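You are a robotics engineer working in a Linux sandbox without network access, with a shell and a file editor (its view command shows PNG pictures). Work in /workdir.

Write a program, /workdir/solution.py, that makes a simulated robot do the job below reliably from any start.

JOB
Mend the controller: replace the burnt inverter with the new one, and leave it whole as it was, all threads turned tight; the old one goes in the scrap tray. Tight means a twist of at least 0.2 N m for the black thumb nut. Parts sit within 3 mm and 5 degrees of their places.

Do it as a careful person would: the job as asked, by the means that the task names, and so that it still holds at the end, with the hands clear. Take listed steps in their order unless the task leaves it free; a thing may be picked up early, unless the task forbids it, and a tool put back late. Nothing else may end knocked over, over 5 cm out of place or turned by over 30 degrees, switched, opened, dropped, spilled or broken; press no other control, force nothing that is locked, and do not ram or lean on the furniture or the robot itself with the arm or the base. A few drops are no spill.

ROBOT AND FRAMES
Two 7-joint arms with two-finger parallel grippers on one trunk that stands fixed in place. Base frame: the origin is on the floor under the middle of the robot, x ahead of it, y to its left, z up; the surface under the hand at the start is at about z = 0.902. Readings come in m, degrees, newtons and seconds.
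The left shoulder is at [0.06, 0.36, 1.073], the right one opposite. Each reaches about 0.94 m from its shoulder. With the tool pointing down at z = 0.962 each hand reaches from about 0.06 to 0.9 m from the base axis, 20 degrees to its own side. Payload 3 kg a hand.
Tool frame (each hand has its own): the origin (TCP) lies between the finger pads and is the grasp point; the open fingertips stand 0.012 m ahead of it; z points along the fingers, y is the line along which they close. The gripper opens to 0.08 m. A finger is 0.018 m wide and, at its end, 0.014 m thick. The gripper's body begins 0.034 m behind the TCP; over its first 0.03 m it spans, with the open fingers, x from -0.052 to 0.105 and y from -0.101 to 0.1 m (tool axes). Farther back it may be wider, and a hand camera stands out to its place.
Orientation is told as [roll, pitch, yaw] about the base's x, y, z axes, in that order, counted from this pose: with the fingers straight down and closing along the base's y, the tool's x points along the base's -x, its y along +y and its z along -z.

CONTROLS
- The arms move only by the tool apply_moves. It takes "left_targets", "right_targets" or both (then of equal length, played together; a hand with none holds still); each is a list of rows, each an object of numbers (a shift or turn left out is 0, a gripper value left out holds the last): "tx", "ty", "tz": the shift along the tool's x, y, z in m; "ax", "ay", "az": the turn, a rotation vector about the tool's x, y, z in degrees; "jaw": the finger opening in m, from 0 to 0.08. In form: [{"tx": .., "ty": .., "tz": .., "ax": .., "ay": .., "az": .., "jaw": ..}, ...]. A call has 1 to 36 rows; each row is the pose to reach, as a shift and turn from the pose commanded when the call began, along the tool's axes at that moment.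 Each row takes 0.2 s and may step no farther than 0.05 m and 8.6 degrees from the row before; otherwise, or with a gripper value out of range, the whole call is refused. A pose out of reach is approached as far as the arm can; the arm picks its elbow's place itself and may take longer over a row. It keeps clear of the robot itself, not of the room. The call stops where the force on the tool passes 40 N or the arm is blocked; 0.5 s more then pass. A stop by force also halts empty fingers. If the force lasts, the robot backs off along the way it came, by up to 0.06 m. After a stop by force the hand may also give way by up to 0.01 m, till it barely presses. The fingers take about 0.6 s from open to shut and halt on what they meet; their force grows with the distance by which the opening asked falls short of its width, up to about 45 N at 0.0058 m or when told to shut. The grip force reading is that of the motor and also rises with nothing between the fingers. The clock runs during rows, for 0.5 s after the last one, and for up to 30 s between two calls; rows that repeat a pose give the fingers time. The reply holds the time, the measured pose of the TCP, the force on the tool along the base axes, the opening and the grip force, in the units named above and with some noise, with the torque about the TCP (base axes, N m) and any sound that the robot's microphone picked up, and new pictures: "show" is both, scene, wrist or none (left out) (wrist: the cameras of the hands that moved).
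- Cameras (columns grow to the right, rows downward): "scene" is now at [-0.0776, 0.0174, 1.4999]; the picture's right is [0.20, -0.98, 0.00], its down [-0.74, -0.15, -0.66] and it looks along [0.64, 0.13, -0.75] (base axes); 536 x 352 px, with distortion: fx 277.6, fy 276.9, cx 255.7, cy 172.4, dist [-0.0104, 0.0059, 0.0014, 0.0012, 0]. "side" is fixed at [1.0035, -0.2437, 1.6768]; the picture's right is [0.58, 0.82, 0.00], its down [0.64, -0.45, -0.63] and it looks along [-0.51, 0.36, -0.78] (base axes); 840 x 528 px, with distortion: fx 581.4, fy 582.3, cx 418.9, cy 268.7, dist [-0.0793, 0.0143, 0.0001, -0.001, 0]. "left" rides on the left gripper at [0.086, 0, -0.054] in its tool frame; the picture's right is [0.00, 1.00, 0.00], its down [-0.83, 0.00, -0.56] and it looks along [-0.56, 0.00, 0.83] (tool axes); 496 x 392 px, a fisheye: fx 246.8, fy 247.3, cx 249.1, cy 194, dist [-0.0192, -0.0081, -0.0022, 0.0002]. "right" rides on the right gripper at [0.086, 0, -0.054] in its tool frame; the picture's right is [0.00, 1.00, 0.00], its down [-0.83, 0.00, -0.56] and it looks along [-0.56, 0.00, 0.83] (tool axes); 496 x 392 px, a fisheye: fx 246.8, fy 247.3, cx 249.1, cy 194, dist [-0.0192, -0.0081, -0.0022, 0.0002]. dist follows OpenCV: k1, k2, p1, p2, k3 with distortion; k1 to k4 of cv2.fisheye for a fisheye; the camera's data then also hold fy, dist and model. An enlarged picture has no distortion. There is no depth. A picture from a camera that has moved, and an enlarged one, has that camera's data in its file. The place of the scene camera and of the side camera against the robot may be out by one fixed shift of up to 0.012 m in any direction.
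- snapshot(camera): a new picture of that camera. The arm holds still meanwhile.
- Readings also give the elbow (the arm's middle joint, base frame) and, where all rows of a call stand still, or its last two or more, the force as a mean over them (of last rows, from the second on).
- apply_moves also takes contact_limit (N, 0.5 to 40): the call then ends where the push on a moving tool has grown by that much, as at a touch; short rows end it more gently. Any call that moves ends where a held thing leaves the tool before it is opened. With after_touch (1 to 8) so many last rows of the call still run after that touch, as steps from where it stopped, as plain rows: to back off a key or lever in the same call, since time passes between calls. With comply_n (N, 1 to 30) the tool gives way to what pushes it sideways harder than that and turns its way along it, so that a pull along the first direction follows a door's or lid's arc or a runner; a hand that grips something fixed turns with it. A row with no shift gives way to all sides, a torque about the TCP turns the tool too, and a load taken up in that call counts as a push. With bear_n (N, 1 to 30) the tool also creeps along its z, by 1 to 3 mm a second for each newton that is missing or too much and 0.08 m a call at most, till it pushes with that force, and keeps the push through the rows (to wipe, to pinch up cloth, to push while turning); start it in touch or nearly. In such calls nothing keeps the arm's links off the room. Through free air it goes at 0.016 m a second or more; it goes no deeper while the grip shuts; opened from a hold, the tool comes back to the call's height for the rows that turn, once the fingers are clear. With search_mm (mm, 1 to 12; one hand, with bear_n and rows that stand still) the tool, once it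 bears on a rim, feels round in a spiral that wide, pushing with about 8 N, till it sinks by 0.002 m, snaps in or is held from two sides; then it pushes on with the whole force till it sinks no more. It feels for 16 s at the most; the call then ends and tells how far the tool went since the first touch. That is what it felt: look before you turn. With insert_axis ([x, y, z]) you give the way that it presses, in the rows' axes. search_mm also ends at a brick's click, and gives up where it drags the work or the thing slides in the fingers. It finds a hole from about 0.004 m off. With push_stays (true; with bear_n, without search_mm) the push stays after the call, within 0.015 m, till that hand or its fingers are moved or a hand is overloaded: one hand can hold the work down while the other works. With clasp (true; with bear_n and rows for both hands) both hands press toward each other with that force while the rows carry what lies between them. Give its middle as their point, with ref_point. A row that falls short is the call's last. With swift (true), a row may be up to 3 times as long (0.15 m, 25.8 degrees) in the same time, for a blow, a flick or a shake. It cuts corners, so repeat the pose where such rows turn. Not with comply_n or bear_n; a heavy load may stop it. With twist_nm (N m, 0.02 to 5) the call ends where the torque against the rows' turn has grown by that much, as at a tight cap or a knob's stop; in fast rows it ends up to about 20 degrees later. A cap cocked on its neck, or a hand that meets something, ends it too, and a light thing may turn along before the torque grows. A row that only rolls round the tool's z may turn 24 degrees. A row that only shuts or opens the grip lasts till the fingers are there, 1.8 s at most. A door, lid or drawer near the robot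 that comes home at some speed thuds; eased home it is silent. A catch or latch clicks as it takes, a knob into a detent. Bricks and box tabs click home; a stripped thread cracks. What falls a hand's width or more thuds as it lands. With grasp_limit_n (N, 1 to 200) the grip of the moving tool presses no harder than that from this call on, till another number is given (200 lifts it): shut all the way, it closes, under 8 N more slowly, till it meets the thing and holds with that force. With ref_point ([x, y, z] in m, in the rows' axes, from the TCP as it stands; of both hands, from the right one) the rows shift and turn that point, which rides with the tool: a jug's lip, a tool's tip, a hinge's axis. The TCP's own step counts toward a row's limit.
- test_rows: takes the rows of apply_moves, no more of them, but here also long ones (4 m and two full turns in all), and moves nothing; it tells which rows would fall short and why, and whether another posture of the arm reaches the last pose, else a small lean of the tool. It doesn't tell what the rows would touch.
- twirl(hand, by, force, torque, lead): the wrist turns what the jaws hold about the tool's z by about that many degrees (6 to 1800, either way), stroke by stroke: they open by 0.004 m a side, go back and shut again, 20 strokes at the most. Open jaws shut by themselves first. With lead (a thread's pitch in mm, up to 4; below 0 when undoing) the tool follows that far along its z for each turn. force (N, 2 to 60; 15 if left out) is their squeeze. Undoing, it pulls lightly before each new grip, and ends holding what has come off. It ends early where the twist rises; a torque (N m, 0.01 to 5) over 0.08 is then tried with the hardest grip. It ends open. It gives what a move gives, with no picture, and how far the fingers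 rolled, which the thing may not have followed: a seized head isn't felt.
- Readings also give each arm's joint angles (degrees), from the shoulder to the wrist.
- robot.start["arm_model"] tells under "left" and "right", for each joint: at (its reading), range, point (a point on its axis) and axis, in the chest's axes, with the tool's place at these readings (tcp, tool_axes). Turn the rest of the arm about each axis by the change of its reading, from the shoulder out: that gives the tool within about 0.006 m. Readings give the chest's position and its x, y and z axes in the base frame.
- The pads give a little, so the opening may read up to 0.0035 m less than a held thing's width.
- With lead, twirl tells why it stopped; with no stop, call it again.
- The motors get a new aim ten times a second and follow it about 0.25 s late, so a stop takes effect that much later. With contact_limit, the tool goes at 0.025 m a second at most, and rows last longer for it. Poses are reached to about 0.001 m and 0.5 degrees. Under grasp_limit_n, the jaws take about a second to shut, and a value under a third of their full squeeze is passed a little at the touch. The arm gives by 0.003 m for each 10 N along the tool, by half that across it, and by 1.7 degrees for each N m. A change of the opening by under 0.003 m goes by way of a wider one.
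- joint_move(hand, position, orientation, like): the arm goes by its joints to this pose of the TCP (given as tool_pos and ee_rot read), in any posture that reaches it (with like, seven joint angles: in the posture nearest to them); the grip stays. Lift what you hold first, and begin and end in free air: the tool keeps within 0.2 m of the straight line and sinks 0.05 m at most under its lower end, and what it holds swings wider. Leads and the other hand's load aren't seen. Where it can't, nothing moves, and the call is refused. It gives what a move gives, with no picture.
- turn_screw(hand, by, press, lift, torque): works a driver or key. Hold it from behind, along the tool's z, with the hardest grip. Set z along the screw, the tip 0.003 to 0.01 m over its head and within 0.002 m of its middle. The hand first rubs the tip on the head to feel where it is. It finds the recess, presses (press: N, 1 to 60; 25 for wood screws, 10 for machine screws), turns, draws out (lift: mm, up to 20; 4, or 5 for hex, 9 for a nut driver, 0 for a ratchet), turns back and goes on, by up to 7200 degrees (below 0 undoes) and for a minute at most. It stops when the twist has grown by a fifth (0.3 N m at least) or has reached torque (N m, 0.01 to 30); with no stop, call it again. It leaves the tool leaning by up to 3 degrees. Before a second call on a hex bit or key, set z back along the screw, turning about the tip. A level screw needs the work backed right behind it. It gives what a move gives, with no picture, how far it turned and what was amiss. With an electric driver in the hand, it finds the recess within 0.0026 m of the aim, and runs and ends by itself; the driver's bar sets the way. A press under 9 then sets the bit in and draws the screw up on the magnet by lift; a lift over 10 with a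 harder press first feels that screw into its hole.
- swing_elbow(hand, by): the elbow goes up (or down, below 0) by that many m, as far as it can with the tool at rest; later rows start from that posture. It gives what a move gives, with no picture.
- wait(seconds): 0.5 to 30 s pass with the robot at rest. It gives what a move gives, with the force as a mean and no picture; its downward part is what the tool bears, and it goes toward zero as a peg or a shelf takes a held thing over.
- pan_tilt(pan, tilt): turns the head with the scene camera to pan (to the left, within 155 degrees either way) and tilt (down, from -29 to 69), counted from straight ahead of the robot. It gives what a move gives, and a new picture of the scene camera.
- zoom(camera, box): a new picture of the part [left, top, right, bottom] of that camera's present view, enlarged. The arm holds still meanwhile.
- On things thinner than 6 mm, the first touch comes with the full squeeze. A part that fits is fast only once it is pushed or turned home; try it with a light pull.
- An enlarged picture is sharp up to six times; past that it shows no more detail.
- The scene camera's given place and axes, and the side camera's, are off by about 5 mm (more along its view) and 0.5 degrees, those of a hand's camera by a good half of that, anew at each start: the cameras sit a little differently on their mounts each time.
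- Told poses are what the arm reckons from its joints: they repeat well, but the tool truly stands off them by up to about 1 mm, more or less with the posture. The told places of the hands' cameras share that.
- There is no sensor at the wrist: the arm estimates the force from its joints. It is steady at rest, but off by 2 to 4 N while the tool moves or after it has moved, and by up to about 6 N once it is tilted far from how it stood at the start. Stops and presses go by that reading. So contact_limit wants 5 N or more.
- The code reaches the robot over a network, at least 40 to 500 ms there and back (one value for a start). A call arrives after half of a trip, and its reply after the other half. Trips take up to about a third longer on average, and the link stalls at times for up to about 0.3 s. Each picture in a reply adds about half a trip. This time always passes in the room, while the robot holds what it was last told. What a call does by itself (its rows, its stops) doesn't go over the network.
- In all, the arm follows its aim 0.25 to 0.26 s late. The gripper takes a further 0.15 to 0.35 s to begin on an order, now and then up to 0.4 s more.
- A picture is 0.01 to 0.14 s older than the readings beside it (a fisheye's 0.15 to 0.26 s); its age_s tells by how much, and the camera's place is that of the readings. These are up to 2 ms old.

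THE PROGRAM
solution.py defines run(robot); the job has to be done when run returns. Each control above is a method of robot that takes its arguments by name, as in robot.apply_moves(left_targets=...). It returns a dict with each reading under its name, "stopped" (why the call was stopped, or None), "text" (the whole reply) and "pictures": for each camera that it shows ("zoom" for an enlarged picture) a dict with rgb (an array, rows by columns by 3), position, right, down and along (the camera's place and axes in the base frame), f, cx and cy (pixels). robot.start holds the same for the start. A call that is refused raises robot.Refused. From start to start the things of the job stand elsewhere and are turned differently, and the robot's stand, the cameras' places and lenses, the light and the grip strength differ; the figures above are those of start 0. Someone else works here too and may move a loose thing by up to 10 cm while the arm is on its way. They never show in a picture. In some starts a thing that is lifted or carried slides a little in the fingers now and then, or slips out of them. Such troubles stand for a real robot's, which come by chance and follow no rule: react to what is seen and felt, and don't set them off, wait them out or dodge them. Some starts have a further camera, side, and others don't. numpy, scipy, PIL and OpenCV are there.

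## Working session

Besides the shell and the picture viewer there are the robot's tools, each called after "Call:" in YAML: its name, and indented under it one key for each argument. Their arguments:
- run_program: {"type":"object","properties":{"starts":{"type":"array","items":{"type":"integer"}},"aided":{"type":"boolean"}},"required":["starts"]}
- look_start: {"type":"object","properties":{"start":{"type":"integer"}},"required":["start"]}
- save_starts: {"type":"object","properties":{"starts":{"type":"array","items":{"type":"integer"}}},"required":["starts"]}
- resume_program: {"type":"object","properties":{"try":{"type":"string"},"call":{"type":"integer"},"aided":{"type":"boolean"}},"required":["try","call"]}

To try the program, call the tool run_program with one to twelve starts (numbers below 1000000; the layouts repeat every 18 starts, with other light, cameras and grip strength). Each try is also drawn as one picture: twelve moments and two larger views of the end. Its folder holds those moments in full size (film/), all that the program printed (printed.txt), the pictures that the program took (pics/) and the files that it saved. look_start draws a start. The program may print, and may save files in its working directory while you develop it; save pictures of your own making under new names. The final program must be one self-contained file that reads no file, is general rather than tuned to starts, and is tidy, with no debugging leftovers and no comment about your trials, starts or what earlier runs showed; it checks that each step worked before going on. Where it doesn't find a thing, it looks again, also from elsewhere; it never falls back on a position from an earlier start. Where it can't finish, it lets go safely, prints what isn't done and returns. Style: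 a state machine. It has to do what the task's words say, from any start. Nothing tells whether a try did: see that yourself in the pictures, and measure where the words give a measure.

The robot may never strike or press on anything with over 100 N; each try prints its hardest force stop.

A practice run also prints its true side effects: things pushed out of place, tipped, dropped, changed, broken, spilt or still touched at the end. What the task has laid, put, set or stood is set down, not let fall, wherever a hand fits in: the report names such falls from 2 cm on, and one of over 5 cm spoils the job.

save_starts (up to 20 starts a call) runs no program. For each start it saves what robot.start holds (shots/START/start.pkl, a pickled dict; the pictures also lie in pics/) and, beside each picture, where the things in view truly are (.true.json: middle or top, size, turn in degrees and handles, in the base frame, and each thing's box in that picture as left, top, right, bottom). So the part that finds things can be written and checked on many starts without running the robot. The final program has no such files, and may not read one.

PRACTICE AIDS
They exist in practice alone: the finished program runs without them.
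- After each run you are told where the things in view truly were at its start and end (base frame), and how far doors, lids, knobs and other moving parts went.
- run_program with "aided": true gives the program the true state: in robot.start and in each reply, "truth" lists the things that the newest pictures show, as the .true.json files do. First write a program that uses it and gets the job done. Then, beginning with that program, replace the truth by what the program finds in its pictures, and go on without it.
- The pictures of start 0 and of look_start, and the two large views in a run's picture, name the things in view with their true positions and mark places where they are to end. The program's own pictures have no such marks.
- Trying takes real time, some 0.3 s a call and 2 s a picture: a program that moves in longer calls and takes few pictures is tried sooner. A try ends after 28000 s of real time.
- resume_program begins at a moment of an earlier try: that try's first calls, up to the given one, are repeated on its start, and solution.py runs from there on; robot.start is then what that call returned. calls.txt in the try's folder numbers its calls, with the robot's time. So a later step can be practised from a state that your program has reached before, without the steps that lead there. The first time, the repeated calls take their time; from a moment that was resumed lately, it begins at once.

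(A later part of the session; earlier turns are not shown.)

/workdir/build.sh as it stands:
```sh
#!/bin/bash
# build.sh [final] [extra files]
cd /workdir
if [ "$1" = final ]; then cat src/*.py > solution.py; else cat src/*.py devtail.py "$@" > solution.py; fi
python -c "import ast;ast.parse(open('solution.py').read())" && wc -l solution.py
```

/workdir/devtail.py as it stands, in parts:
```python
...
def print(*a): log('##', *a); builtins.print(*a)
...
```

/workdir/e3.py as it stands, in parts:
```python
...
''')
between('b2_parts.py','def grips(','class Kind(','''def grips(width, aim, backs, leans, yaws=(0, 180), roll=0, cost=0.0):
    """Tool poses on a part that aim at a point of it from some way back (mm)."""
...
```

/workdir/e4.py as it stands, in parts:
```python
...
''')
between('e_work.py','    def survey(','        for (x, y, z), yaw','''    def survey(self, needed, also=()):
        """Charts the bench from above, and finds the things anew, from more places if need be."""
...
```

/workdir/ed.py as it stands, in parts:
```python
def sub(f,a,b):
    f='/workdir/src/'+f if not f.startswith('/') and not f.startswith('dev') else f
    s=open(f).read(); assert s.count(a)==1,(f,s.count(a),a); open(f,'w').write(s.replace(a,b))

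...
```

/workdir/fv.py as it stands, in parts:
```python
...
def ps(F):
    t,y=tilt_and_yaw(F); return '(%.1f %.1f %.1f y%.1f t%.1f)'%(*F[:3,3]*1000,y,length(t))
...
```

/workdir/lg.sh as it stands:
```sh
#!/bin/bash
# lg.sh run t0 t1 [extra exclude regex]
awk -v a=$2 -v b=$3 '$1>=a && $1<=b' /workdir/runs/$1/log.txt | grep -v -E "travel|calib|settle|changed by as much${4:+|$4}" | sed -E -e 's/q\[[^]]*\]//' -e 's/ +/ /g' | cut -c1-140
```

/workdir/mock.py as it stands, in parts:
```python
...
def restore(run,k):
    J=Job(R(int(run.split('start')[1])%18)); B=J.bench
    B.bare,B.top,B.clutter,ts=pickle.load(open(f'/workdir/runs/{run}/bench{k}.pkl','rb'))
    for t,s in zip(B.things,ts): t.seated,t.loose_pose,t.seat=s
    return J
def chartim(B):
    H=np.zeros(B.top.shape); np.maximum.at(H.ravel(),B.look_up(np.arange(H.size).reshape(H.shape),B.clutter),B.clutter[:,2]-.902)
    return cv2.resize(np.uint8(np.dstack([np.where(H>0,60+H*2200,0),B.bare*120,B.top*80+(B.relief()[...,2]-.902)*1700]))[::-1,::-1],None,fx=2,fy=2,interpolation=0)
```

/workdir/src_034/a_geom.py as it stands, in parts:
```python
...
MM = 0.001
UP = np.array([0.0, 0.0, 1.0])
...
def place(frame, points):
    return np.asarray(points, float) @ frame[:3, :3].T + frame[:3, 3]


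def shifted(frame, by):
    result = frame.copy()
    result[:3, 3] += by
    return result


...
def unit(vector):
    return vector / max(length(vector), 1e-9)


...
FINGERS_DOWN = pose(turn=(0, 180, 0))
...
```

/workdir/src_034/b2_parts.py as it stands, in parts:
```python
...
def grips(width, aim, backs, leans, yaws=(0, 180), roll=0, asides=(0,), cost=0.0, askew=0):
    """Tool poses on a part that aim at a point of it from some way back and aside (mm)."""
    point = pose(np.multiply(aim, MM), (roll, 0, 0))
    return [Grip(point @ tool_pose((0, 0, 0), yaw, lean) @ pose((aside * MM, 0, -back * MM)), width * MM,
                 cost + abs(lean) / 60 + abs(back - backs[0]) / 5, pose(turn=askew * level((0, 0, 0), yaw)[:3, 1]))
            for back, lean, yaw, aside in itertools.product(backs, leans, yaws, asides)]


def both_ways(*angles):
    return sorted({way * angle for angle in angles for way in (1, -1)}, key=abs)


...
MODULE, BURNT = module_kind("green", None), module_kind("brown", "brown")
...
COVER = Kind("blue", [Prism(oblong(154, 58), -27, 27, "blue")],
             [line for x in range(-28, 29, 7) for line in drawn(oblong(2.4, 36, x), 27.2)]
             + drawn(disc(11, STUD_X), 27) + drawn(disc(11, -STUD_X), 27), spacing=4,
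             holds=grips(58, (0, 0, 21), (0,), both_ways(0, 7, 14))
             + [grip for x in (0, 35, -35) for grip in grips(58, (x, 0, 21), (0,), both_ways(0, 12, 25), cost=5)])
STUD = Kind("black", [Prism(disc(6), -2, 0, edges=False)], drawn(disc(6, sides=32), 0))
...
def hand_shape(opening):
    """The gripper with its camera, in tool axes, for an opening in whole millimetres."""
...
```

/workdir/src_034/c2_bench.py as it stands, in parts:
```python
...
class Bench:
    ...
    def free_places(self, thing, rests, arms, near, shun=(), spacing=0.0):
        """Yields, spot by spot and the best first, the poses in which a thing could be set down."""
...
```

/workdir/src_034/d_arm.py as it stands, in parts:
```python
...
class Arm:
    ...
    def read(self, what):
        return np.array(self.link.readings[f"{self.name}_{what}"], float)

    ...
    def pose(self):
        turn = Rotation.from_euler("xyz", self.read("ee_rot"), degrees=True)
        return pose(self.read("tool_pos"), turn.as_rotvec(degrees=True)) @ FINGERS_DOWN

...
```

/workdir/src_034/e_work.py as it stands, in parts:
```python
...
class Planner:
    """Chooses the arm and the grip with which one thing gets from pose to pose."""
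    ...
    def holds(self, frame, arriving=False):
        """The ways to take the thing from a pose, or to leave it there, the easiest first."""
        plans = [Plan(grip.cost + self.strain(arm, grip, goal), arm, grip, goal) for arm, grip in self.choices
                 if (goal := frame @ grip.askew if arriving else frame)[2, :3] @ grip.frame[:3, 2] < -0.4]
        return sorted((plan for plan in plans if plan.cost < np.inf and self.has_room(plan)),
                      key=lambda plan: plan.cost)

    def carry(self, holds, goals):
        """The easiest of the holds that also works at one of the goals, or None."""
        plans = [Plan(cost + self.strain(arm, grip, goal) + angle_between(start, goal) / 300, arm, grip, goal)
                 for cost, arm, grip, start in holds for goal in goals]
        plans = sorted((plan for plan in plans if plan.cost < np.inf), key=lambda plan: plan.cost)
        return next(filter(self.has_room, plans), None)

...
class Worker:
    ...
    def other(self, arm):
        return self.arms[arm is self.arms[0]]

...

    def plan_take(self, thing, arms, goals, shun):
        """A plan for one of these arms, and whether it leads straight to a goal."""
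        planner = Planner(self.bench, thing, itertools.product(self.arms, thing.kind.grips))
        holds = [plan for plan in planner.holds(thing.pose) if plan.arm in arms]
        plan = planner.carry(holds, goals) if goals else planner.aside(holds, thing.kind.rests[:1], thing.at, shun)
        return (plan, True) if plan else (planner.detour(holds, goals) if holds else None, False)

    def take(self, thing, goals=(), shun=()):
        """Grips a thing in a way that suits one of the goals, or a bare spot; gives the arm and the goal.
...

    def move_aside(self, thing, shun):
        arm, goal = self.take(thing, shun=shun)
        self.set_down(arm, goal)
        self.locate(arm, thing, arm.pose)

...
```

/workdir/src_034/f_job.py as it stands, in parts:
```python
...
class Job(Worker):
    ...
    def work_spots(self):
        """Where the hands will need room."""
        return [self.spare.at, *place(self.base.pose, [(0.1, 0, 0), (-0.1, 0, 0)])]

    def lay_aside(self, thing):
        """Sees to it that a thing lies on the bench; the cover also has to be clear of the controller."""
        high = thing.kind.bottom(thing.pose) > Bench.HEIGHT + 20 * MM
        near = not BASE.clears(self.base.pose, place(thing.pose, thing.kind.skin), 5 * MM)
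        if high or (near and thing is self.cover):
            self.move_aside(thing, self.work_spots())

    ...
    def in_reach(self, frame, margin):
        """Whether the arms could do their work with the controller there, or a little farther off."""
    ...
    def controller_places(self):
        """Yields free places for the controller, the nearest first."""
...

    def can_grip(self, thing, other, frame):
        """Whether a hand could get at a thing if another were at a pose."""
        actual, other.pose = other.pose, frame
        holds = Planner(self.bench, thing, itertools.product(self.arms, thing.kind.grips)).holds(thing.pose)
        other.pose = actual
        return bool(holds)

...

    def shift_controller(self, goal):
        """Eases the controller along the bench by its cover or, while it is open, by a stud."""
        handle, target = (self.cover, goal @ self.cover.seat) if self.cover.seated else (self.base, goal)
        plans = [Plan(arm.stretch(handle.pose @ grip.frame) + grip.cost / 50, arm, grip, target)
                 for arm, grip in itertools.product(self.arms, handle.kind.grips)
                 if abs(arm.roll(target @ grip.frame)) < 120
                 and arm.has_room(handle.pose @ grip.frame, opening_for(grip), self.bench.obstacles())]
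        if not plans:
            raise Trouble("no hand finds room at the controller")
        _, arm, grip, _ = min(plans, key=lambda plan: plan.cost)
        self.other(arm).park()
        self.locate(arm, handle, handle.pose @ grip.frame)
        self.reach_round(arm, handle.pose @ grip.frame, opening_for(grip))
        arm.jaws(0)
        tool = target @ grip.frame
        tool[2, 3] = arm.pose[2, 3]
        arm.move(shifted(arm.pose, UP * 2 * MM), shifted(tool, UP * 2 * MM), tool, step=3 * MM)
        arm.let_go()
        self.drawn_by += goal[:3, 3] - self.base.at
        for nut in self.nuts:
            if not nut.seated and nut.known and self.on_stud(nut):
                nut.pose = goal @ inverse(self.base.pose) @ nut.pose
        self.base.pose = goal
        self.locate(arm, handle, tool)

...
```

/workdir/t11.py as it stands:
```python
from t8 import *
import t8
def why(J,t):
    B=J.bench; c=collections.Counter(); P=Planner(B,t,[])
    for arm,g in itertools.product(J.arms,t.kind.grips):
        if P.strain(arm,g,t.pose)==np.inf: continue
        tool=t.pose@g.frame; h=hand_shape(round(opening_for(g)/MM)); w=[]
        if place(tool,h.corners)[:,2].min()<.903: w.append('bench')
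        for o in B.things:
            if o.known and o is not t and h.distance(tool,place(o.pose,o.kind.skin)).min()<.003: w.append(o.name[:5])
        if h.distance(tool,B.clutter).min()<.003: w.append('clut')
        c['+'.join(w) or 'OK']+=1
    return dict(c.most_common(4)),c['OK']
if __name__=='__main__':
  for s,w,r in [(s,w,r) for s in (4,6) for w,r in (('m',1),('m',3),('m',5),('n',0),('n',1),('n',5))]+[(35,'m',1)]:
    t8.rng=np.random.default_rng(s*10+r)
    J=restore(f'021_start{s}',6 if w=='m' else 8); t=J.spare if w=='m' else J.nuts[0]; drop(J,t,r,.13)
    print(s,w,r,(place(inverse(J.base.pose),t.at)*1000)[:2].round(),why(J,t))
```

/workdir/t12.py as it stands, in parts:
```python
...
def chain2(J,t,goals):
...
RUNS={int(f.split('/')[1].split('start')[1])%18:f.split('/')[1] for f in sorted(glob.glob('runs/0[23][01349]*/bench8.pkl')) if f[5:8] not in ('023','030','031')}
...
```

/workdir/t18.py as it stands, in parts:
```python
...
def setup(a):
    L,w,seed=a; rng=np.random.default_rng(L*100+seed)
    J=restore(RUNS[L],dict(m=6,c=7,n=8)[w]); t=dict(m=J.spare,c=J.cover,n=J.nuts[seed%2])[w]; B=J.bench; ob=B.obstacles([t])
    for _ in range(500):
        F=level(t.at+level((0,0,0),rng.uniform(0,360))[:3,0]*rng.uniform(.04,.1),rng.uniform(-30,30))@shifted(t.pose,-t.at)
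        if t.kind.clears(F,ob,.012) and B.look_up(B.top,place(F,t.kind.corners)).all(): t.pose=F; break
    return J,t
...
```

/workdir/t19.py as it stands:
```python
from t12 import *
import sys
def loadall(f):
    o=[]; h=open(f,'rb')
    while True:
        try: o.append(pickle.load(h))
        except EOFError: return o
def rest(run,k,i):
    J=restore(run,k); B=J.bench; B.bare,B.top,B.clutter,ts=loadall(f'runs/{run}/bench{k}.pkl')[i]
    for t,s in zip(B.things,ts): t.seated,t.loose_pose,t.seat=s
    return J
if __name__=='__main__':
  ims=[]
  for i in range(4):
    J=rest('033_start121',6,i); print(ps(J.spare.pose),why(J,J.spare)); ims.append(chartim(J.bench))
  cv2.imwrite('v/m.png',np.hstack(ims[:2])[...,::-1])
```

```bash
cd /workdir && grep -n -E "STATE|##" runs/034_start128/log.txt; ./lg.sh 034_start128 0 99999 'stroke|touch' | awk '/STATE plug/{p=1} /STATE put the cover/{p=0} p' | head -90
```

```text
1:   0.0 STATE find the things cpu 0
35:  84.1 STATE bring the controller within reach cpu 21
36:  84.1 STATE take the nuts off cpu 21
112: 405.4 STATE take the cover off cpu 28
131: 453.5 STATE pull the burnt inverter cpu 31
161: 556.2 STATE put the burnt inverter in the scrap tray cpu 44
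179: 592.5 STATE plug the new inverter in cpu 47
211: 735.7 ## plug the new inverter in: the new inverter is not where it was
212: 735.7 STATE clear the hands and look again cpu 122
291: 938.0 STATE plug the new inverter in cpu 188
346:1083.3 STATE put the cover on cpu 216
381:1156.6 STATE do the nuts up tight cpu 221
493:1650.1 STATE leave the controller in its place cpu 233
495:1660.2 ## The controller is mended.
 592.5 STATE plug the new inverter in cpu 47
 634.4 fit#50 MODULE n7 v2 (824.1 -1.8 921.3 y-23.1 t2.4) like 0.40 
 634.4 fit#51 MODULE n31 v2 (823.8 -2.4 921.6 y-24.5 t0.6) like 0.48 
 634.4 fit#52 MODULE n31 v2 (823.8 -2.4 921.6 y-24.5 t0.6) like 0.48 
 647.9 fit#53 MODULE n7 v2 (823.5 -2.2 921.9 y-24.7 t0.6) like 0.48 
 647.9 fit#54 MODULE n31 v2 (823.4 -2.2 921.6 y-24.8 t0.3) like 0.49 
 647.9 label same False
 676.0 fit#55 MODULE n7 v2 (823.0 -1.2 921.8 y154.7 t0.6) like 0.50 
 676.0 fit#56 MODULE n1 v2 (822.8 -1.2 921.6 y155.0 t0.4) like 0.55 
 676.0 label same True
 696.8 lower r (819.4 -7.7 939.9 y64.8 t30.6) w29.4 F[-0.3 -2.6 0.4]
 703.1 seize r (820.0 -7.4 939.5 y64.7 t30.5) w15.6 F[-0.4 -2. -0.1]
 709.9 fit#57 MODULE n6 v1 (3.5 0.2 17.3 y92.1 t149.2) like 0.59 
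 709.9 load True [ 3.54 0.16 17.33] (549.5 28.8 1033.9 y-179.0 t1.0) 
 716.4 lower r (550.3 24.1 947.1 y89.0 t31.1) w15.6 F[-0.4 -2.6 0. ]
 725.1 let_go r (549.3 14.5 1032.9 y89.4 t30.6) w28.6 F[-0.1 -2.7 -0.3]
 735.7 fit#58 MODULE n7 v2 (543.1 29.4 920.0 y-179.1 t0.0) like 0.11 
 735.7 fit#59 MODULE n31 v2 (547.1 29.5 912.7 y179.1 t10.7) like 0.15 
 735.7 fit#60 MODULE n31 v2 (543.7 30.5 912.5 y-179.1 t24.8) like 0.15 
 735.7 ## plug the new inverter in: the new inverter is not where it was
 735.7 STATE clear the hands and look again cpu 122
 747.0 let_go l (550.2 30.3 1043.6 y0.1 t0.2) w40.6 F[-1.5 0.9 -0.3]
 778.6 fit#61 COVER n7 v2 (589.8 -260.4 927.9 y90.0 t0.2) like 0.78 
 778.6 fit#62 COVER n1 v2 (589.8 -260.4 927.9 y90.0 t0.2) like 0.78 
 790.3 fit#63 BASE n7 v2 (642.7 0.1 899.7 y100.8 t0.0) like 0.68 
 790.3 fit#64 BASE n1 v2 (642.7 0.1 899.7 y100.8 t0.0) like 0.68 
 797.8 fit#65 MODULE n7 v2 (532.1 30.6 918.1 y-179.3 t0.0) like 0.23 
 797.8 fit#66 MODULE n31 v2 (530.5 27.5 895.5 y-179.3 t4.8) like 0.34 
 797.8 fit#67 MODULE n31 v2 (529.9 27.7 895.9 y-178.9 t3.8) like 0.36 
 815.5 fit#68 MODULE n7 v2 (645.1 -22.1 943.1 y100.9 t0.0) like 0.23 
 815.5 fit#69 MODULE n31 v2 (645.7 -20.3 938.7 y100.5 t1.1) like 0.26 
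 829.6 fit#70 NUT n7 v2 (589.8 199.0 906.8 y30.4 t0.1) like 0.54 
 829.6 fit#71 NUT n1 v2 (589.9 198.9 906.7 y29.8 t1.2) like 0.56 
 840.4 fit#72 NUT n7 v2 (559.8 -100.0 908.2 y60.2 t0.3) like 0.69 
 840.4 fit#73 NUT n1 v2 (559.8 -100.0 908.2 y60.2 t0.3) like 0.69 
 847.3 fit#74 TRAY n7 v2 (710.1 -214.6 917.5 y90.1 t0.0) like 0.75 
 858.8 fit#75 HOLDER n7 v2 (700.7 189.3 906.9 y90.2 t0.0) like 0.65 
 865.0 elbow right [0.0039, -0.3071, 1.3899] [-23.6, -26.7, 18.6, 122.0, 8.4, 83.5, -53.0]
 872.9 fit#76 MODULE n9 v2 (639.0 21.1 948.1 y100.6 t0.0) like 0.62 
 872.9 fit#77 MODULE n1 v2 (639.1 21.6 948.4 y100.6 t1.4) like 0.62 
 872.9 fit#78 MODULE n9 v2 (638.6 28.3 934.2 y10.9 t90.0) like 0.24 
 872.9 fit#79 MODULE n31 v2 (638.4 29.1 928.6 y2.9 t88.0) like 0.32 
 872.9 fit#80 MODULE n31 v2 (641.0 29.3 929.3 y1.6 t82.1) like 0.29 
 872.9 fit#81 MODULE n9 v2 (636.0 8.8 929.1 y100.7 t90.0) like 0.26 
 872.9 fit#82 MODULE n31 v2 (638.3 19.5 940.4 y101.1 t26.7) like 0.30 
 872.9 fit#83 MODULE n9 v2 (640.0 -11.9 945.2 y70.8 t90.0) like 0.10 
 872.9 fit#84 MODULE n31 v2 (644.4 -10.5 950.3 y51.2 t70.1) like 0.19 
 872.9 fit#85 MODULE n31 v2 (643.6 -6.2 946.1 y24.8 t71.3) like 0.22 
 872.9 fit#86 MODULE n9 v2 (626.2 4.3 945.6 y9.9 t90.0) like 0.26 
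 872.9 fit#87 MODULE n31 v2 (627.6 13.9 936.8 y13.7 t66.4) like 0.40 
 872.9 fit#88 MODULE n31 v2 (625.7 10.2 935.5 y12.9 t59.9) like 0.35 
 872.9 fit#89 MODULE n9 v2 (638.8 18.7 941.3 y100.4 t0.0) like 0.27 
 872.9 fit#90 MODULE n31 v2 (642.2 24.1 939.3 y-100.2 t146.9) like 0.38 
 872.9 fit#91 MODULE n31 v2 (633.9 21.0 930.0 y-84.0 t163.9) like 0.44 
 911.2 fit#92 MODULE n9 v2 (515.6 29.0 928.9 y1.1 t0.0) like 0.22 
 911.2 fit#93 MODULE n31 v2 (515.6 35.4 949.1 y0.5 t6.4) like 0.41 
 911.2 fit#94 MODULE n31 v2 (515.8 35.4 949.3 y0.7 t6.5) like 0.42 
 911.2 fit#95 MODULE n9 v2 (524.4 29.4 910.2 y-179.5 t90.0) like 0.61 
 911.2 fit#96 MODULE n1 v2 (524.4 29.4 910.2 y-179.5 t90.0) like 0.61 
 911.2 fit#97 MODULE n9 v2 (524.4 29.2 910.2 y0.1 t90.0) like 0.60 
 911.2 fit#98 MODULE n1 v2 (524.4 29.2 910.2 y0.1 t90.0) like 0.60 
 911.2 fit#99 MODULE n9 v2 (515.2 34.2 921.2 y0.5 t90.0) like 0.08 
 911.2 fit#100 MODULE n1 v2 (515.1 33.7 921.6 y-0.6 t88.2) like 0.08 
 911.2 fit#101 MODULE n9 v2 (524.9 29.4 919.7 y91.5 t90.0) like 0.36 
 911.2 fit#102 MODULE n31 v2 (524.5 28.2 911.0 y142.1 t89.9) like 0.45 
 911.2 fit#103 MODULE n31 v2 (524.3 29.2 910.0 y-178.5 t89.7) like 0.61 
 911.2 fit#104 MODULE n1 v2 (524.3 29.2 910.0 y-178.5 t89.7) like 0.63 
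 911.2 fit#105 MODULE n9 v2 (538.9 39.5 921.8 y-179.6 t0.0) like 0.16 
 911.2 fit#106 MODULE n31 v2 (531.1 36.7 932.3 y173.7 t156.2) like 0.23 
 911.2 fit#107 MODULE n31 v2 (531.5 40.4 949.8 y179.4 t78.9) like 0.29 
 911.2 fit#108 MODULE n31 v2 (531.5 40.4 949.8 y179.4 t78.9) like 0.29 
 938.0 STATE plug the new inverter in cpu 188
 953.8 elbow right [0.129, -0.229, 1.364] [-92.3, -15.3, 128.9, 117.1, -14.0, 30.7, 49.8]
 955.9 fit#109 MODULE n7 v1 (523.3 29.8 910.8 y-179.0 t89.7) like 0.67 
 955.9 fit#110 MODULE n1 v1 (523.5 30.0 910.7 y-179.4 t90.1) like 0.67 
 976.2 lower r (512.8 30.1 924.1 y0.3 t29.3) w51.0 F[ 0. -1.3 -0.6]
 978.3 seize r (512.6 30.1 924.1 y0.4 t29.3) w37.2 F[-0.3 -2. -0.3]
 989.9 fit#111 MODULE n6 v1 (-3.7 -0.1 17.2 y179.3 t116.4) like 0.66 
 989.9 load True [-3.71 -0.14 17.2 ] (549.5 99.8 1031.1 y-0.1 t3.8) 
 996.4 lower r (536.8 99.9 940.5 y-180.0 t63.9) w37.2 F[ 0.6 -3. -2.5]
1004.5 let_go r (517.6 99.8 1040.3 y-179.6 t63.4) w50.2 F[-0.1 -3.3 -2.2]
1006.3 elbow right [0.1202, -0.2261, 1.3652] [-95.5, -13.2, 145.6, 120.2, -88.0, 38.7, -56.7]
1017.4 elbow right [0.233, -0.1811, 1.2849] [-128.1, -35.5, 162.3, 73.1, 10.7, 73.2, 34.0]
1019.4 fit#112 MODULE n7 v2 (551.6 100.1 922.6 y-0.0 t0.0) like 0.60 
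1019.4 fit#113 MODULE n1 v2 (551.5 100.1 922.6 y0.0 t0.4) like 0.61 
1019.4 label same True
1027.7 lower r (552.0 100.2 941.6 y0.1 t0.2) w50.2 F[-0.9 -1.3 -0.3]
1029.9 seize r (552.0 100.2 941.6 y0.1 t0.2) w37.4 F[-1.3 -1.4 -0.6]
1034.7 elbow right [0.1701, -0.182, 1.3239] [-108.6, -27.0, 145.3, 89.2, 15.8, 68.7, 33.8]
1041.5 elbow right [0.227, -0.1861, 1.2929] [-123.9, -34.5, 149.7, 71.9, 16.8, 77.9, -74.1]
```

```bash
cd /workdir && export OMP_NUM_THREADS=1 && cat t12.py && cat > t21.py <<'EOF'
from t19 import *
ims=[]
for i in range(4):
    J=rest('034_start127',6,i)
    P=Planner(J.bench,J.spare,itertools.product(J.arms,MODULE.grips)); h=P.holds(J.spare.pose)
    t=time.time(); p=J.plan_take(J.spare,J.arms,[J.spare.home],())
    print(ps(J.spare.pose),ps(J.base.pose),ps(J.cover.pose),len(h),[(x.arm.name[0],round(x.grip.width*1000),ps(J.spare.pose@x.grip.frame@FINGERS_DOWN)) for x in h[:4]],p[0] is not None,p[1],'%.0fs'%(time.time()-t)); ims.append(chartim(J.bench))
cv2.imwrite('v/m.png',np.hstack([ims[0],ims[3]])[...,::-1])
EOF
python t21.py
```

```text
from t11 import *
from multiprocessing import Pool
def chain2(J,t,goals):
    out=[]; t0=time.time()
    def sh(goal): out.append('shift%s'%((goal-J.base.pose)[:2,3]*1000).round()); J.base.pose=goal
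    J.shift_controller=sh
    for k in range(8):
        p,d=J.plan_take(t,J.arms,goals(),())
        if not p:
            n=len(out); J.make_room(t)
            if len(out)==n: out.append('-')
            continue
        L=lambda F:np.degrees(np.arccos(-(F@p.grip.frame)[2,2]))
        out.append('%s w%.0f %.0f>%.0f t%.0f'%(p.arm.name[0],p.grip.width*1000,L(t.pose),L(p.goal),np.degrees(np.arccos(np.clip(p.goal[2,2],-1,1)))))
        if d: break
        t.pose=p.goal
    else: out.append('FAIL')
    return ' | '.join(out)+'  %.0fs'%(time.time()-t0)
def one(r):
    J=restore(r,6); o=[]
    for f in (np.eye(4),HALF_TURN):
        J=restore(r,6); J.spare.pose=J.spare.pose@f; o.append(chain2(J,J.spare,lambda:[J.spare.home]))
    return '%2d %s'%(int(r.split('start')[1])%18,'  //  '.join(o))
RUNS={int(f.split('/')[1].split('start')[1])%18:f.split('/')[1] for f in sorted(glob.glob('runs/0[23][01349]*/bench8.pkl')) if f[5:8] not in ('023','030','031')}
if __name__=='__main__':
  with Pool(2) as p:
    for l in p.imap(one,[RUNS[k] for k in sorted(RUNS)]): print(l,flush=True)
(739.0 140.7 922.9 y79.8 t0.8) (673.0 1.4 900.6 y56.2 t0.0) (589.4 241.1 928.7 y89.9 t0.1) 0 [] False False 0s
(739.0 140.9 923.1 y79.7 t0.8) (672.1 1.1 900.5 y56.1 t0.0) (581.0 239.8 928.3 y93.2 t0.1) 0 [] False False 0s
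(738.6 141.0 923.7 y79.5 t0.8) (672.2 1.6 900.5 y56.2 t0.0) (586.7 240.4 928.7 y97.3 t0.1) 0 [] False False 0s
(738.9 140.6 921.7 y80.0 t0.8) (672.1 1.4 900.5 y56.1 t0.0) (728.5 290.1 927.9 y-180.0 t0.3) 0 [] False False 0s
```

```bash
cd /workdir && export OMP_NUM_THREADS=1 && cat > t21.py <<'EOF'
from t19 import *
for i in range(4):
    J=rest('034_start127',6,i); c=J.cover.pose; J.cover.pose=shifted(c,-UP)
    P=Planner(J.bench,J.spare,itertools.product(J.arms,MODULE.grips)); h=P.holds(J.spare.pose)
    print(len(h),[(x.arm.name[0],round(x.grip.width*1000),ps(J.spare.pose@x.grip.frame@FINGERS_DOWN)) for x in h[:4]])
EOF
python t21.py
```

```text
1 [('r', 16, '(723.8 143.3 938.0 y169.6 t59.4)')]
1 [('r', 16, '(723.9 143.5 938.3 y169.4 t59.4)')]
1 [('r', 16, '(723.4 143.7 938.8 y169.3 t59.4)')]
0 []
```

View /workdir/v/m.png

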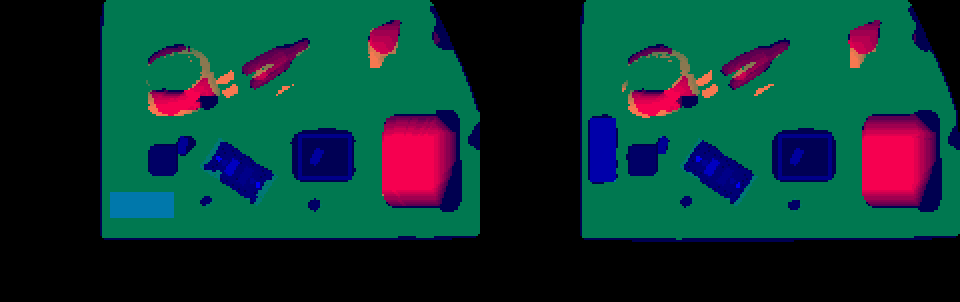

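```bash
cd /workdir && export OMP_NUM_THREADS=1 && cat ed.py && python - <<'EOF'
from ed import *
s=open('src/f_job.py').read()
a=s.index('    def can_grip(self'); b=s.index('    def shift_controller(self')
new='''    def holds_if(self, thing, other, frame):
        """The ways to take a thing if another were at a pose."""
        actual, other.pose = other.pose, frame
        holds = Planner(self.bench, thing, itertools.product(self.arms, thing.kind.grips)).holds(thing.pose)
        other.pose = actual
        return holds

    def make_room(self, thing):
        """Moves the loose cover or the controller, if that gives the hands more ways to take a thing."""
        def helps(other, frame):
            return len(self.holds_if(thing, other, frame)) > ways

        ways = len(self.holds_if(thing, self.base, self.base.pose))
        cover_loose = thing is not self.cover and not self.cover.seated
        if cover_loose and (holds := self.holds_if(thing, self.cover, shifted(self.cover.pose, -UP))):
            shun = place(thing.pose @ holds[0].grip.frame, hand_shape(80).corners)
            plan, _ = self.plan_take(self.cover, self.arms, (), shun)
            if plan and helps(self.cover, plan.goal):
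                self.move_aside(self.cover, shun)
                return
        for goal in self.controller_places():
            short_of_it = shifted(goal, 8 * MM * unit(self.base.at - goal[:3, 3]))
            if helps(self.base, short_of_it) and helps(self.base, goal) and self.in_reach(goal, 6 * MM):
                self.shift_controller(goal)
                return
        super().make_room(thing)

'''
open('src/f_job.py','w').write(s[:a]+new+s[b:])
EOF
./build.sh; cat t11.py | head -30; head -20 fv.py; cat t18.py
cat > t21.py <<'EOF'
from t19 import *
def one(a):
    J=rest(*a); o=[]
    def ma(t,shun):
        p,_=J.plan_take(t,J.arms,(),shun); o.append('cover'+ps(t.pose)+'>'+ps(p.goal)); t.pose=p.goal
    J.move_aside=ma
    return str(a)+chain2(J,J.spare,lambda:[J.spare.home])+str(o)
with Pool(2) as p:
    for l in p.imap(one,[('034_start127',6,i) for i in range(4)]+[('033_start121',6,i) for i in range(2)]): print(l,flush=True)
EOF
python t21.py
```

```text
def sub(f,a,b):
    f='/workdir/src/'+f if not f.startswith('/') and not f.startswith('dev') else f
    s=open(f).read(); assert s.count(a)==1,(f,s.count(a),a); open(f,'w').write(s.replace(a,b))

def between(f,a,b,new):
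    f='/workdir/src/'+f; s=open(f).read(); i=s.index(a); j=s.index(b,i) if b else len(s); open(f,'w').write(s[:i]+new+s[j:])
1853 solution.py
from t8 import *
import t8
def why(J,t):
    B=J.bench; c=collections.Counter(); P=Planner(B,t,[])
    for arm,g in itertools.product(J.arms,t.kind.grips):
        if P.strain(arm,g,t.pose)==np.inf: continue
        tool=t.pose@g.frame; h=hand_shape(round(opening_for(g)/MM)); w=[]
        if place(tool,h.corners)[:,2].min()<.903: w.append('bench')
        for o in B.things:
            if o.known and o is not t and h.distance(tool,place(o.pose,o.kind.skin)).min()<.003: w.append(o.name[:5])
        if h.distance(tool,B.clutter).min()<.003: w.append('clut')
        c['+'.join(w) or 'OK']+=1
    return dict(c.most_common(4)),c['OK']
if __name__=='__main__':
  for s,w,r in [(s,w,r) for s in (4,6) for w,r in (('m',1),('m',3),('m',5),('n',0),('n',1),('n',5))]+[(35,'m',1)]:
    t8.rng=np.random.default_rng(s*10+r)
    J=restore(f'021_start{s}',6 if w=='m' else 8); t=J.spare if w=='m' else J.nuts[0]; drop(J,t,r,.13)
    print(s,w,r,(place(inverse(J.base.pose),t.at)*1000)[:2].round(),why(J,t))
from vis import *
_c={}
def fits(run):
    if run not in _c: _c[run]=pickle.load(open(f'/workdir/runs/{run}/fits.pkl','rb'))
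    return _c[run]
def getfit(run,i):
    F=fits(run)[i]; vs=[]
    for pic,jpg,frame,bl,mat in F['views']:
        p=dict(pic,rgb=cv2.imdecode(jpg,1))
        vs.append(View(p,frame,[(globals()[n] if isinstance(n,str) else hand_shape(n),f) for n,f in bl],mat))
    return globals()[F['kind']],F,vs
def ps(F):
    t,y=tilt_and_yaw(F); return '(%.1f %.1f %.1f y%.1f t%.1f)'%(*F[:3,3]*1000,y,length(t))
if __name__=='__main__':
    import sys
    w=int(sys.argv[1]); ims=[]
    for a in sys.argv[2:]:
        if 'start' in a: run=a; continue
        items=[]
        for i in a.split(','):
from t12 import *
import sys
cv2.setNumThreads(1)
def setup(a):
    L,w,seed=a; rng=np.random.default_rng(L*100+seed)
    J=restore(RUNS[L],dict(m=6,c=7,n=8)[w]); t=dict(m=J.spare,c=J.cover,n=J.nuts[seed%2])[w]; B=J.bench; ob=B.obstacles([t])
    for _ in range(500):
        F=level(t.at+level((0,0,0),rng.uniform(0,360))[:3,0]*rng.uniform(.04,.1),rng.uniform(-30,30))@shifted(t.pose,-t.at)
        if t.kind.clears(F,ob,.012) and B.look_up(B.top,place(F,t.kind.corners)).all(): t.pose=F; break
    return J,t
def one(a):
    J,t=setup(a)
    g=(lambda:[t.home]) if a[1]!='n' else lambda:[t.home@level((0,0,0),y) for y in CORNERS]
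    return '%s %s %s %s'%(a,(t.at[:2]*1000).round(),(place(inverse(J.base.pose),t.at)*1000)[:2].round(),chain2(J,t,g))
if __name__=='__main__':
  with Pool(2) as p:
    for l in p.imap(one,eval(sys.argv[1])): print(l,flush=True)
('034_start127', 6, 0)- | r w16 59>60 t0 | r w38 0>0 t0  17s['cover(589.4 241.1 928.7 y89.9 t0.1)>(790.0 -90.0 929.0 y-30.0 t0.0)']
('034_start127', 6, 1)- | r w16 59>60 t0 | r w38 0>0 t0  17s['cover(581.0 239.8 928.3 y93.2 t0.1)>(790.0 -90.0 929.0 y-30.0 t0.0)']
('034_start127', 6, 2)- | r w16 59>60 t0 | r w38 0>0 t0  16s['cover(586.7 240.4 928.7 y97.3 t0.1)>(790.0 -90.0 929.0 y-30.0 t0.0)']
('034_start127', 6, 3)shift[ 9. -5.] | r w16 44>45 t0 | r w38 0>0 t0  17s[]
('033_start121', 6, 0)- | - | - | - | - | - | - | - | FAIL  51s[]
('033_start121', 6, 1)l w38 0>0 t0 | l w38 0>0 t0  6s[]
```

```bash
cd /workdir && export OMP_NUM_THREADS=1 && grep -E "STATE|##" runs/033_start121/log.txt | head -30; cat > t22.py <<'EOF'
from t19 import *
J=rest('033_start121',6,0)
print(ps(J.spare.pose),ps(J.cover.pose),ps(J.base.pose),J.cover.seated,why(J,J.spare))
h=J.holds_if(J.spare,J.cover,shifted(J.cover.pose,-UP)); print(len(J.holds_if(J.spare,J.cover,J.cover.pose)),len(h))
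shun=place(J.spare.pose @ h[0].grip.frame, hand_shape(80).corners)
for sh in (shun,[J.spare.at]):
    p,_=J.plan_take(J.cover,J.arms,(),sh); print(p and ps(p.goal), p and len(J.holds_if(J.spare,J.cover,p.goal)))
cv2.imwrite('v/m.png',chartim(J.bench)[...,::-1])
EOF
python t22.py
```

```text
   0.0 STATE find the things cpu 0
  77.9 STATE bring the controller within reach cpu 26
 113.3 STATE take the nuts off cpu 31
 393.7 STATE take the cover off cpu 38
 440.5 STATE pull the burnt inverter cpu 40
 526.6 STATE put the burnt inverter in the scrap tray cpu 54
 558.4 STATE plug the new inverter in cpu 58
 558.4 ## plug the new inverter in: the new inverter cannot be gripped as it must be
 668.5 STATE plug the new inverter in cpu 104
 682.0 ## plug the new inverter in: the new inverter cannot be gripped as it must be
 790.2 STATE plug the new inverter in cpu 155
 790.2 ## plug the new inverter in: the new inverter cannot be gripped as it must be
 891.8 STATE plug the new inverter in cpu 199
 949.1 STATE put the cover on cpu 205
1011.5 STATE do the nuts up tight cpu 210
1468.3 STATE put the controller back cpu 223
1513.8 ## The controller is mended.
(801.4 325.4 923.4 y-17.9 t0.0) (700.1 319.1 929.3 y-179.7 t0.3) (697.9 40.0 900.9 y123.6 t0.0) False ({'cover': 48, 'cover+spare': 2}, 0)
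0 48
(700.0 320.0 929.0 y180.0 t0.0) 0
(700.0 320.0 929.0 y180.0 t0.0) 0
```

```bash
cd /workdir && export OMP_NUM_THREADS=1 && python - <<'EOF'
from ed import *
s=open('src/f_job.py').read()
a=s.index('    def holds_if(self'); b=s.index('    def shift_controller(self')
new='''    def cover_places(self, shun):
        """Yields other places to which a hand can carry the loose cover, the best first."""
        planner = self.planner(self.cover)
        holds = planner.holds(self.cover.pose)
        for poses in self.bench.free_places(self.cover, COVER.rests, self.arms, self.cover.at, shun, spacing=0.015):
            if plan := planner.carry(holds, poses):
                yield plan.goal

    def ways_to_take(self, thing, other, frame):
        """The number of ways to take a thing if another were at a pose."""
        actual, other.pose = other.pose, frame
        holds = self.planner(thing).holds(thing.pose)
        other.pose = actual
        return len(holds)

    def make_room(self, thing):
        """Moves the loose cover or the controller, if that gives the hands more ways to take a thing."""
        def helps(other, frame):
            return self.ways_to_take(thing, other, frame) > ways

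        ways = self.ways_to_take(thing, self.base, self.base.pose)
        if thing is not self.cover and not self.cover.seated and helps(self.cover, shifted(self.cover.pose, -UP)):
            for goal in self.cover_places([thing.at]):
                if helps(self.cover, goal):
                    self.relocate(self.cover, [goal])
                    return
        for goal in self.controller_places():
            short_of_it = shifted(goal, 8 * MM * unit(self.base.at - goal[:3, 3]))
            if helps(self.base, short_of_it) and helps(self.base, goal) and self.in_reach(goal, 6 * MM):
                self.shift_controller(goal)
                return
        super().make_room(thing)

'''
open('src/f_job.py','w').write(s[:a]+new+s[b:])
sub('f_job.py','self.move_aside(thing, self.work_spots())','self.relocate(thing, shun=self.work_spots())')
sub('e_work.py','''    def move_aside(self, thing, shun):
        arm, goal = self.take(thing, shun=shun)''','''    def relocate(self, thing, goals=(), shun=()):
        arm, goal = self.take(thing, goals, shun)''')
sub('e_work.py','''    def plan_take(self, thing, arms, goals, shun):
        """A plan for one of these arms, and whether it leads straight to a goal."""
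        planner = Planner(self.bench, thing, itertools.product(self.arms, thing.kind.grips))
''','''    def planner(self, thing):
        return Planner(self.bench, thing, itertools.product(self.arms, thing.kind.grips))

    def plan_take(self, thing, arms, goals, shun):
        """A plan for one of these arms, and whether it leads straight to a goal."""
        planner = self.planner(thing)
''')
EOF
./build.sh
python - <<'EOF'
s=open('/workdir/t12.py').read()
s=s.replace("    J.shift_controller=sh\n","""    J.shift_controller=sh
    def rl(c,goals=(),shun=()):
        p,_=J.plan_take(c,J.arms,goals,shun); out.append('cover%s'%((p.goal-c.pose)[:2,3]*1000).round()); c.pose=p.goal
    J.relocate=rl
""")
open('/workdir/t12.py','w').write(s)
EOF
cat > t21.py <<'EOF'
from t19 import *
def one(a):
    J=rest(*a)
    return str(a)+chain2(J,J.spare,lambda:[J.spare.home])
with Pool(2) as p:
    for l in p.imap(one,[('034_start127',6,i) for i in range(4)]+[('033_start121',6,i) for i in range(4)]): print(l,flush=True)
EOF
python t21.py
```

```text
1862 solution.py
('034_start127', 6, 0)cover[-19.  -1.] | r w16 59>60 t0 | r w38 0>0 t0  15s
('034_start127', 6, 1)cover[179.  50.] | r w16 59>60 t0 | r w38 0>0 t0  15s
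('034_start127', 6, 2)cover[183.  50.] | r w16 59>60 t0 | r w38 0>0 t0  15s
('034_start127', 6, 3)shift[ 9. -5.] | r w16 44>45 t0 | r w38 0>0 t0  16s
('033_start121', 6, 0)cover[-0. 21.] | l w38 0>0 t0 | l w38 0>0 t0  7s
('033_start121', 6, 1)l w38 0>0 t0 | l w38 0>0 t0  6s
('033_start121', 6, 2)cover[  80. -179.] | l w38 0>0 t0  0s
('033_start121', 6, 3)l w38 0>0 t0  0s
```

```bash
cd /workdir && export OMP_NUM_THREADS=1 && time python t20.py 2>&1 | cut -c1-200
```

```text
 0 pull r -10 help -50 // l w38 20>20 // r w58 0>0 // l w25 0>0 // r w25 0>0
 1 pull r -10 help -40 // shift[  0. -10.] | r w16 44>45 | r w38 0>0  15s // l w58 0>0 // l w25 0>0 // r w25 0>0
 2 pull r -10 help -50 // - | - | - | l w38 20>20 | l w38 0>0  39s // r w58 0>0 // l w25 0>0 // r w25 0>0
 3 pull r -10 help -50 // l w38 10>10 // r w58 0>0 // l w25 0>0 // l w25 0>0
 4 pull r -10 help -50 // l w38 1>0 // r w58 0>0 // l w25 0>0 // r w25 0>0
 5 pull r -10 help -50 // l w38 0>0 // r w58 0>0 // l w25 0>0 // r w25 0>0
 6 pull r -10 help -50 // l w38 20>20 // l w58 0>0 // l w25 0>0 // r w25 0>0
 7 pull r -10 help -50 // l w38 30>30 // r w58 14>14 // l w25 0>0 // r w25 0>0
 8 pull r -10 help -50 // l w38 0>0 // r w58 0>0 // r w25 0>0 // r w25 0>0
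 9 pull r -10 help -50 // r w38 10>10 // r w58 0>0 // r w25 0>0 // r w25 0>0
10 pull r -10 help -50 // l w38 20>20 // l w58 0>0 // l w25 0>0 // r w25 0>0
11 pull r -10 help -40 // l w38 0>0 // r w58 0>0 // l w25 0>0 // r w25 0>0
12 pull r -10 help -50 // shift[ 10. -17.] | l w16 45>45 | l w38 0>0  16s // r w58 0>0 // l w25 0>0 // r w25 0>0
13 pull r -10 help -50 // l w38 0>0 // r w58 0>0 // l w25 0>0 // r w25 0>0
14 pull l -30 help -50 // l w38 3>0 // l w58 0>0 // l w25 0>0 // l w25 0>0
15 pull r -10 help -50 // l w38 20>20 | l w38 0>0  15s // r w58 0>0 // l w25 0>0 // l w25 0>0
16 pull r -10 help -50 // l w16 30>30 | l w38 0>0  13s // l w58 0>0 // l w25 0>0 // l w25 0>0
17 pull r -10 help -50 // l w38 20>20 t90 | l w38 30>60 | l w38 0>0  52s // r w58 0>0 // l w25 0>0 // r w25 0>0
real	1m50.208s
user	2m45.996s
sys	0m0.434s
```

```bash
cd /workdir && export OMP_NUM_THREADS=1 && time timeout 570 python t18.py "[(L,w,s) for L in range(18) for w in 'mcn' for s in (11,12)]" > v/t18.txt 2>&1; wc -l v/t18.txt; grep -E "FAIL|shift|cover|- \||Error" v/t18.txt | cut -c1-200
```

```text
108 v/t18.txt
(3, 'c', 11) [ 855. -113.] [-141. -204.] - | - | - | - | - | - | - | - | FAIL  4s
(8, 'c', 11) [ 702. -272.] [-279.  165.] - | - | r w58 0>0 t0  8s
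(15, 'c', 11) [ 608. -119.] [-122.  135.] - | - | - | - | - | - | - | - | FAIL  22s
(16, 'm', 11) [924. 135.] [  88. -259.] - | - | - | - | - | - | - | - | FAIL  17s
real	1m51.300s
user	3m1.826s
sys	0m0.395s
```

```bash
cd /workdir && export OMP_NUM_THREADS=1 && cat > t22.py <<'EOF'
from t18 import *
ims=[]
for a in [(3,'c',11),(15,'c',11),(16,'m',11)]:
    J0=restore(RUNS[a[0]],7 if a[1]=='c' else 6); J,t=setup(a); print(a,RUNS[a[0]],ps((J0.cover if a[1]=='c' else J0.spare).pose),ps(t.pose),why(J,t)); ims.append(chartim(J.bench))
cv2.imwrite('v/m.png',np.hstack(ims)[...,::-1])
EOF
python t22.py
```

```text
(3, 'c', 11) 024_start39 (810.6 -110.3 928.5 y150.0 t0.0) (855.4 -113.2 928.5 y131.1 t0.0) ({}, 0)
(15, 'c', 11) 034_start141 (590.6 -160.8 927.6 y89.4 t0.1) (607.6 -118.7 927.6 y93.6 t0.1) ({'scrap': 41, 'scrap+clut': 2}, 0)
(16, 'm', 11) 029_start124 (841.4 101.4 921.5 y117.7 t0.0) (923.9 134.8 921.5 y144.3 t0.0) ({'bench+clut': 4}, 0)
```

View /workdir/v/m.png

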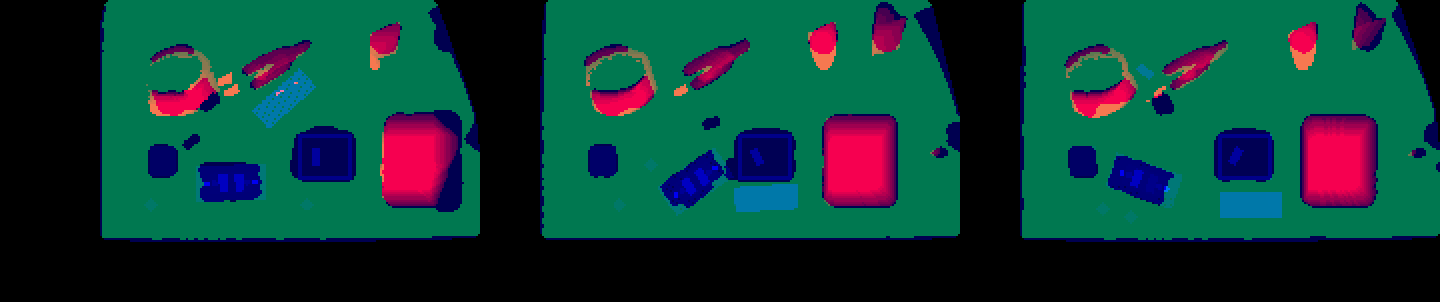

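```bash
cd /workdir && export OMP_NUM_THREADS=1 && python - <<'EOF'
from ed import *
sub('b2_parts.py','''             + [grip for x in (0, 35, -35) for grip in grips(58, (x, 0, 21), (0,), both_ways(0, 12, 25), cost=5)])''','''             + [grip for x in (0, 35, -35) for grip in grips(58, (x, 0, 21), (0, 3), both_ways(0, 12, 25), cost=5)])''')
EOF
./build.sh; python t18.py "[(15,'c',11),(8,'c',11)]+[(L,'c',s) for L in range(18) for s in (13,14,15)]" > v/t18.txt 2>&1; head -2 v/t18.txt; wc -l v/t18.txt; grep -E "FAIL|shift|cover|- \||Error" v/t18.txt | cut -c1-200; python t20.py 2>&1 | cut -c1-200 | grep -E "FAIL|Error"
```

```text
1862 solution.py
(15, 'c', 11) [ 608. -119.] [-122.  135.] l w58 0>0 t0  0s
(8, 'c', 11) [ 702. -272.] [-279.  165.] - | r w58 0>0 t0  6s
56 v/t18.txt
(8, 'c', 11) [ 702. -272.] [-279.  165.] - | r w58 0>0 t0  6s
(0, 'c', 13) [ 900. -259.] [-267. -336.] - | - | - | - | - | - | - | - | FAIL  5s
(0, 'c', 14) [ 870. -244.] [-256. -304.] - | - | - | - | r w58 25>25 t0 | r w58 7>7 t0  5s
(8, 'c', 15) [ 651. -300.] [-270.  222.] - | - | r w58 12>12 t0  12s
```

```bash
cd /workdir && grep -l -E "Traceback|Error" runs/0{2[4-9],3}*/log.txt; ./build.sh final && python - <<'EOF'
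import ast,re,collections
s=open('solution.py').read(); t=ast.parse(s)
loads=collections.Counter()
defs=set()
for n in ast.walk(t):
    if isinstance(n,ast.Name): 
        if isinstance(n.ctx,ast.Load): loads[n.id]+=1
        else: defs.add(n.id)
    elif isinstance(n,ast.Attribute):
        if isinstance(n.ctx,ast.Load): loads[n.attr]+=1
        else: defs.add(n.attr)
    elif isinstance(n,(ast.FunctionDef,ast.ClassDef)): defs.add(n.name)
    elif isinstance(n,(ast.Import,ast.ImportFrom)): defs|={a.asname or a.name for a in n.names}
print('unused',sorted(d for d in defs if not loads[d]))
for f in ast.walk(t):
    if isinstance(f,ast.FunctionDef):
        L={n.id for n in ast.walk(f) if isinstance(n,ast.Name) and isinstance(n.ctx,ast.Load)}
        S={n.id for n in ast.walk(f) if isinstance(n,ast.Name) and isinstance(n.ctx,ast.Store)}|{a.arg for a in f.args.args}
        u=S-L-{'_','self'}
        if u: print(f.name,u)
print(max(map(len,s.splitlines())), re.findall(r'open\(|pickle|truth|start \d',s))
EOF
```

```text
1792 solution.py
unused ['_']
start_nut {'match'}
120 []
```

```bash
cd /workdir && for f in runs/0{21,24,25,26,27,28,29,33,34}*/log.txt; do awk -v f=$f '/STATE plug/{p=1} /STATE put the cover/{p=0} p&&/seize/{w=$0; sub(/.* w/,"",w); sub(/ .*/,"",w); s=1; snap=0} p&&/snap/{snap=1} p&&s&&/let_go/{s=0; if(!snap&&w<45){g=1; l=$0; sub(/.* t/,"",l); sub(/\).*/,"",l)}} p&&/##/{s=0} p&&g&&/label same|##/{g=0; print f, "w" w, "lean" l, ($0~/##/?"LOST":"ok")}' $f; done 2>/dev/null | sed 's/runs.//;s/.log.txt//' | column -c 160; ./lg.sh 034_start128 709 726; grep -E "^\s*(1[6-9][0-9]|2[0-2][0-9])\b" runs/034_start128/calls.txt | awk '{print}' | grep -E " 7[12][0-9]\.[0-9]" | cut -c1-200
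```

```text
 709.9 fit#57 MODULE n6 v1 (3.5 0.2 17.3 y92.1 t149.2) like 0.59 
 709.9 load True [ 3.54 0.16 17.33] (549.5 28.8 1033.9 y-179.0 t1.0) 
 716.4 lower r (550.3 24.1 947.1 y89.0 t31.1) w15.6 F[-0.4 -2.6 0. ]
 719.8 touch True r (550.0 24.3 939.4 y89.4 t30.6) w15.6 F[-0.5 -2.2 0.4] dz 3.7
 725.1 let_go r (549.3 14.5 1032.9 y89.4 t30.6) w28.6 F[-0.1 -2.7 -0.3]bash: column: command not found
```

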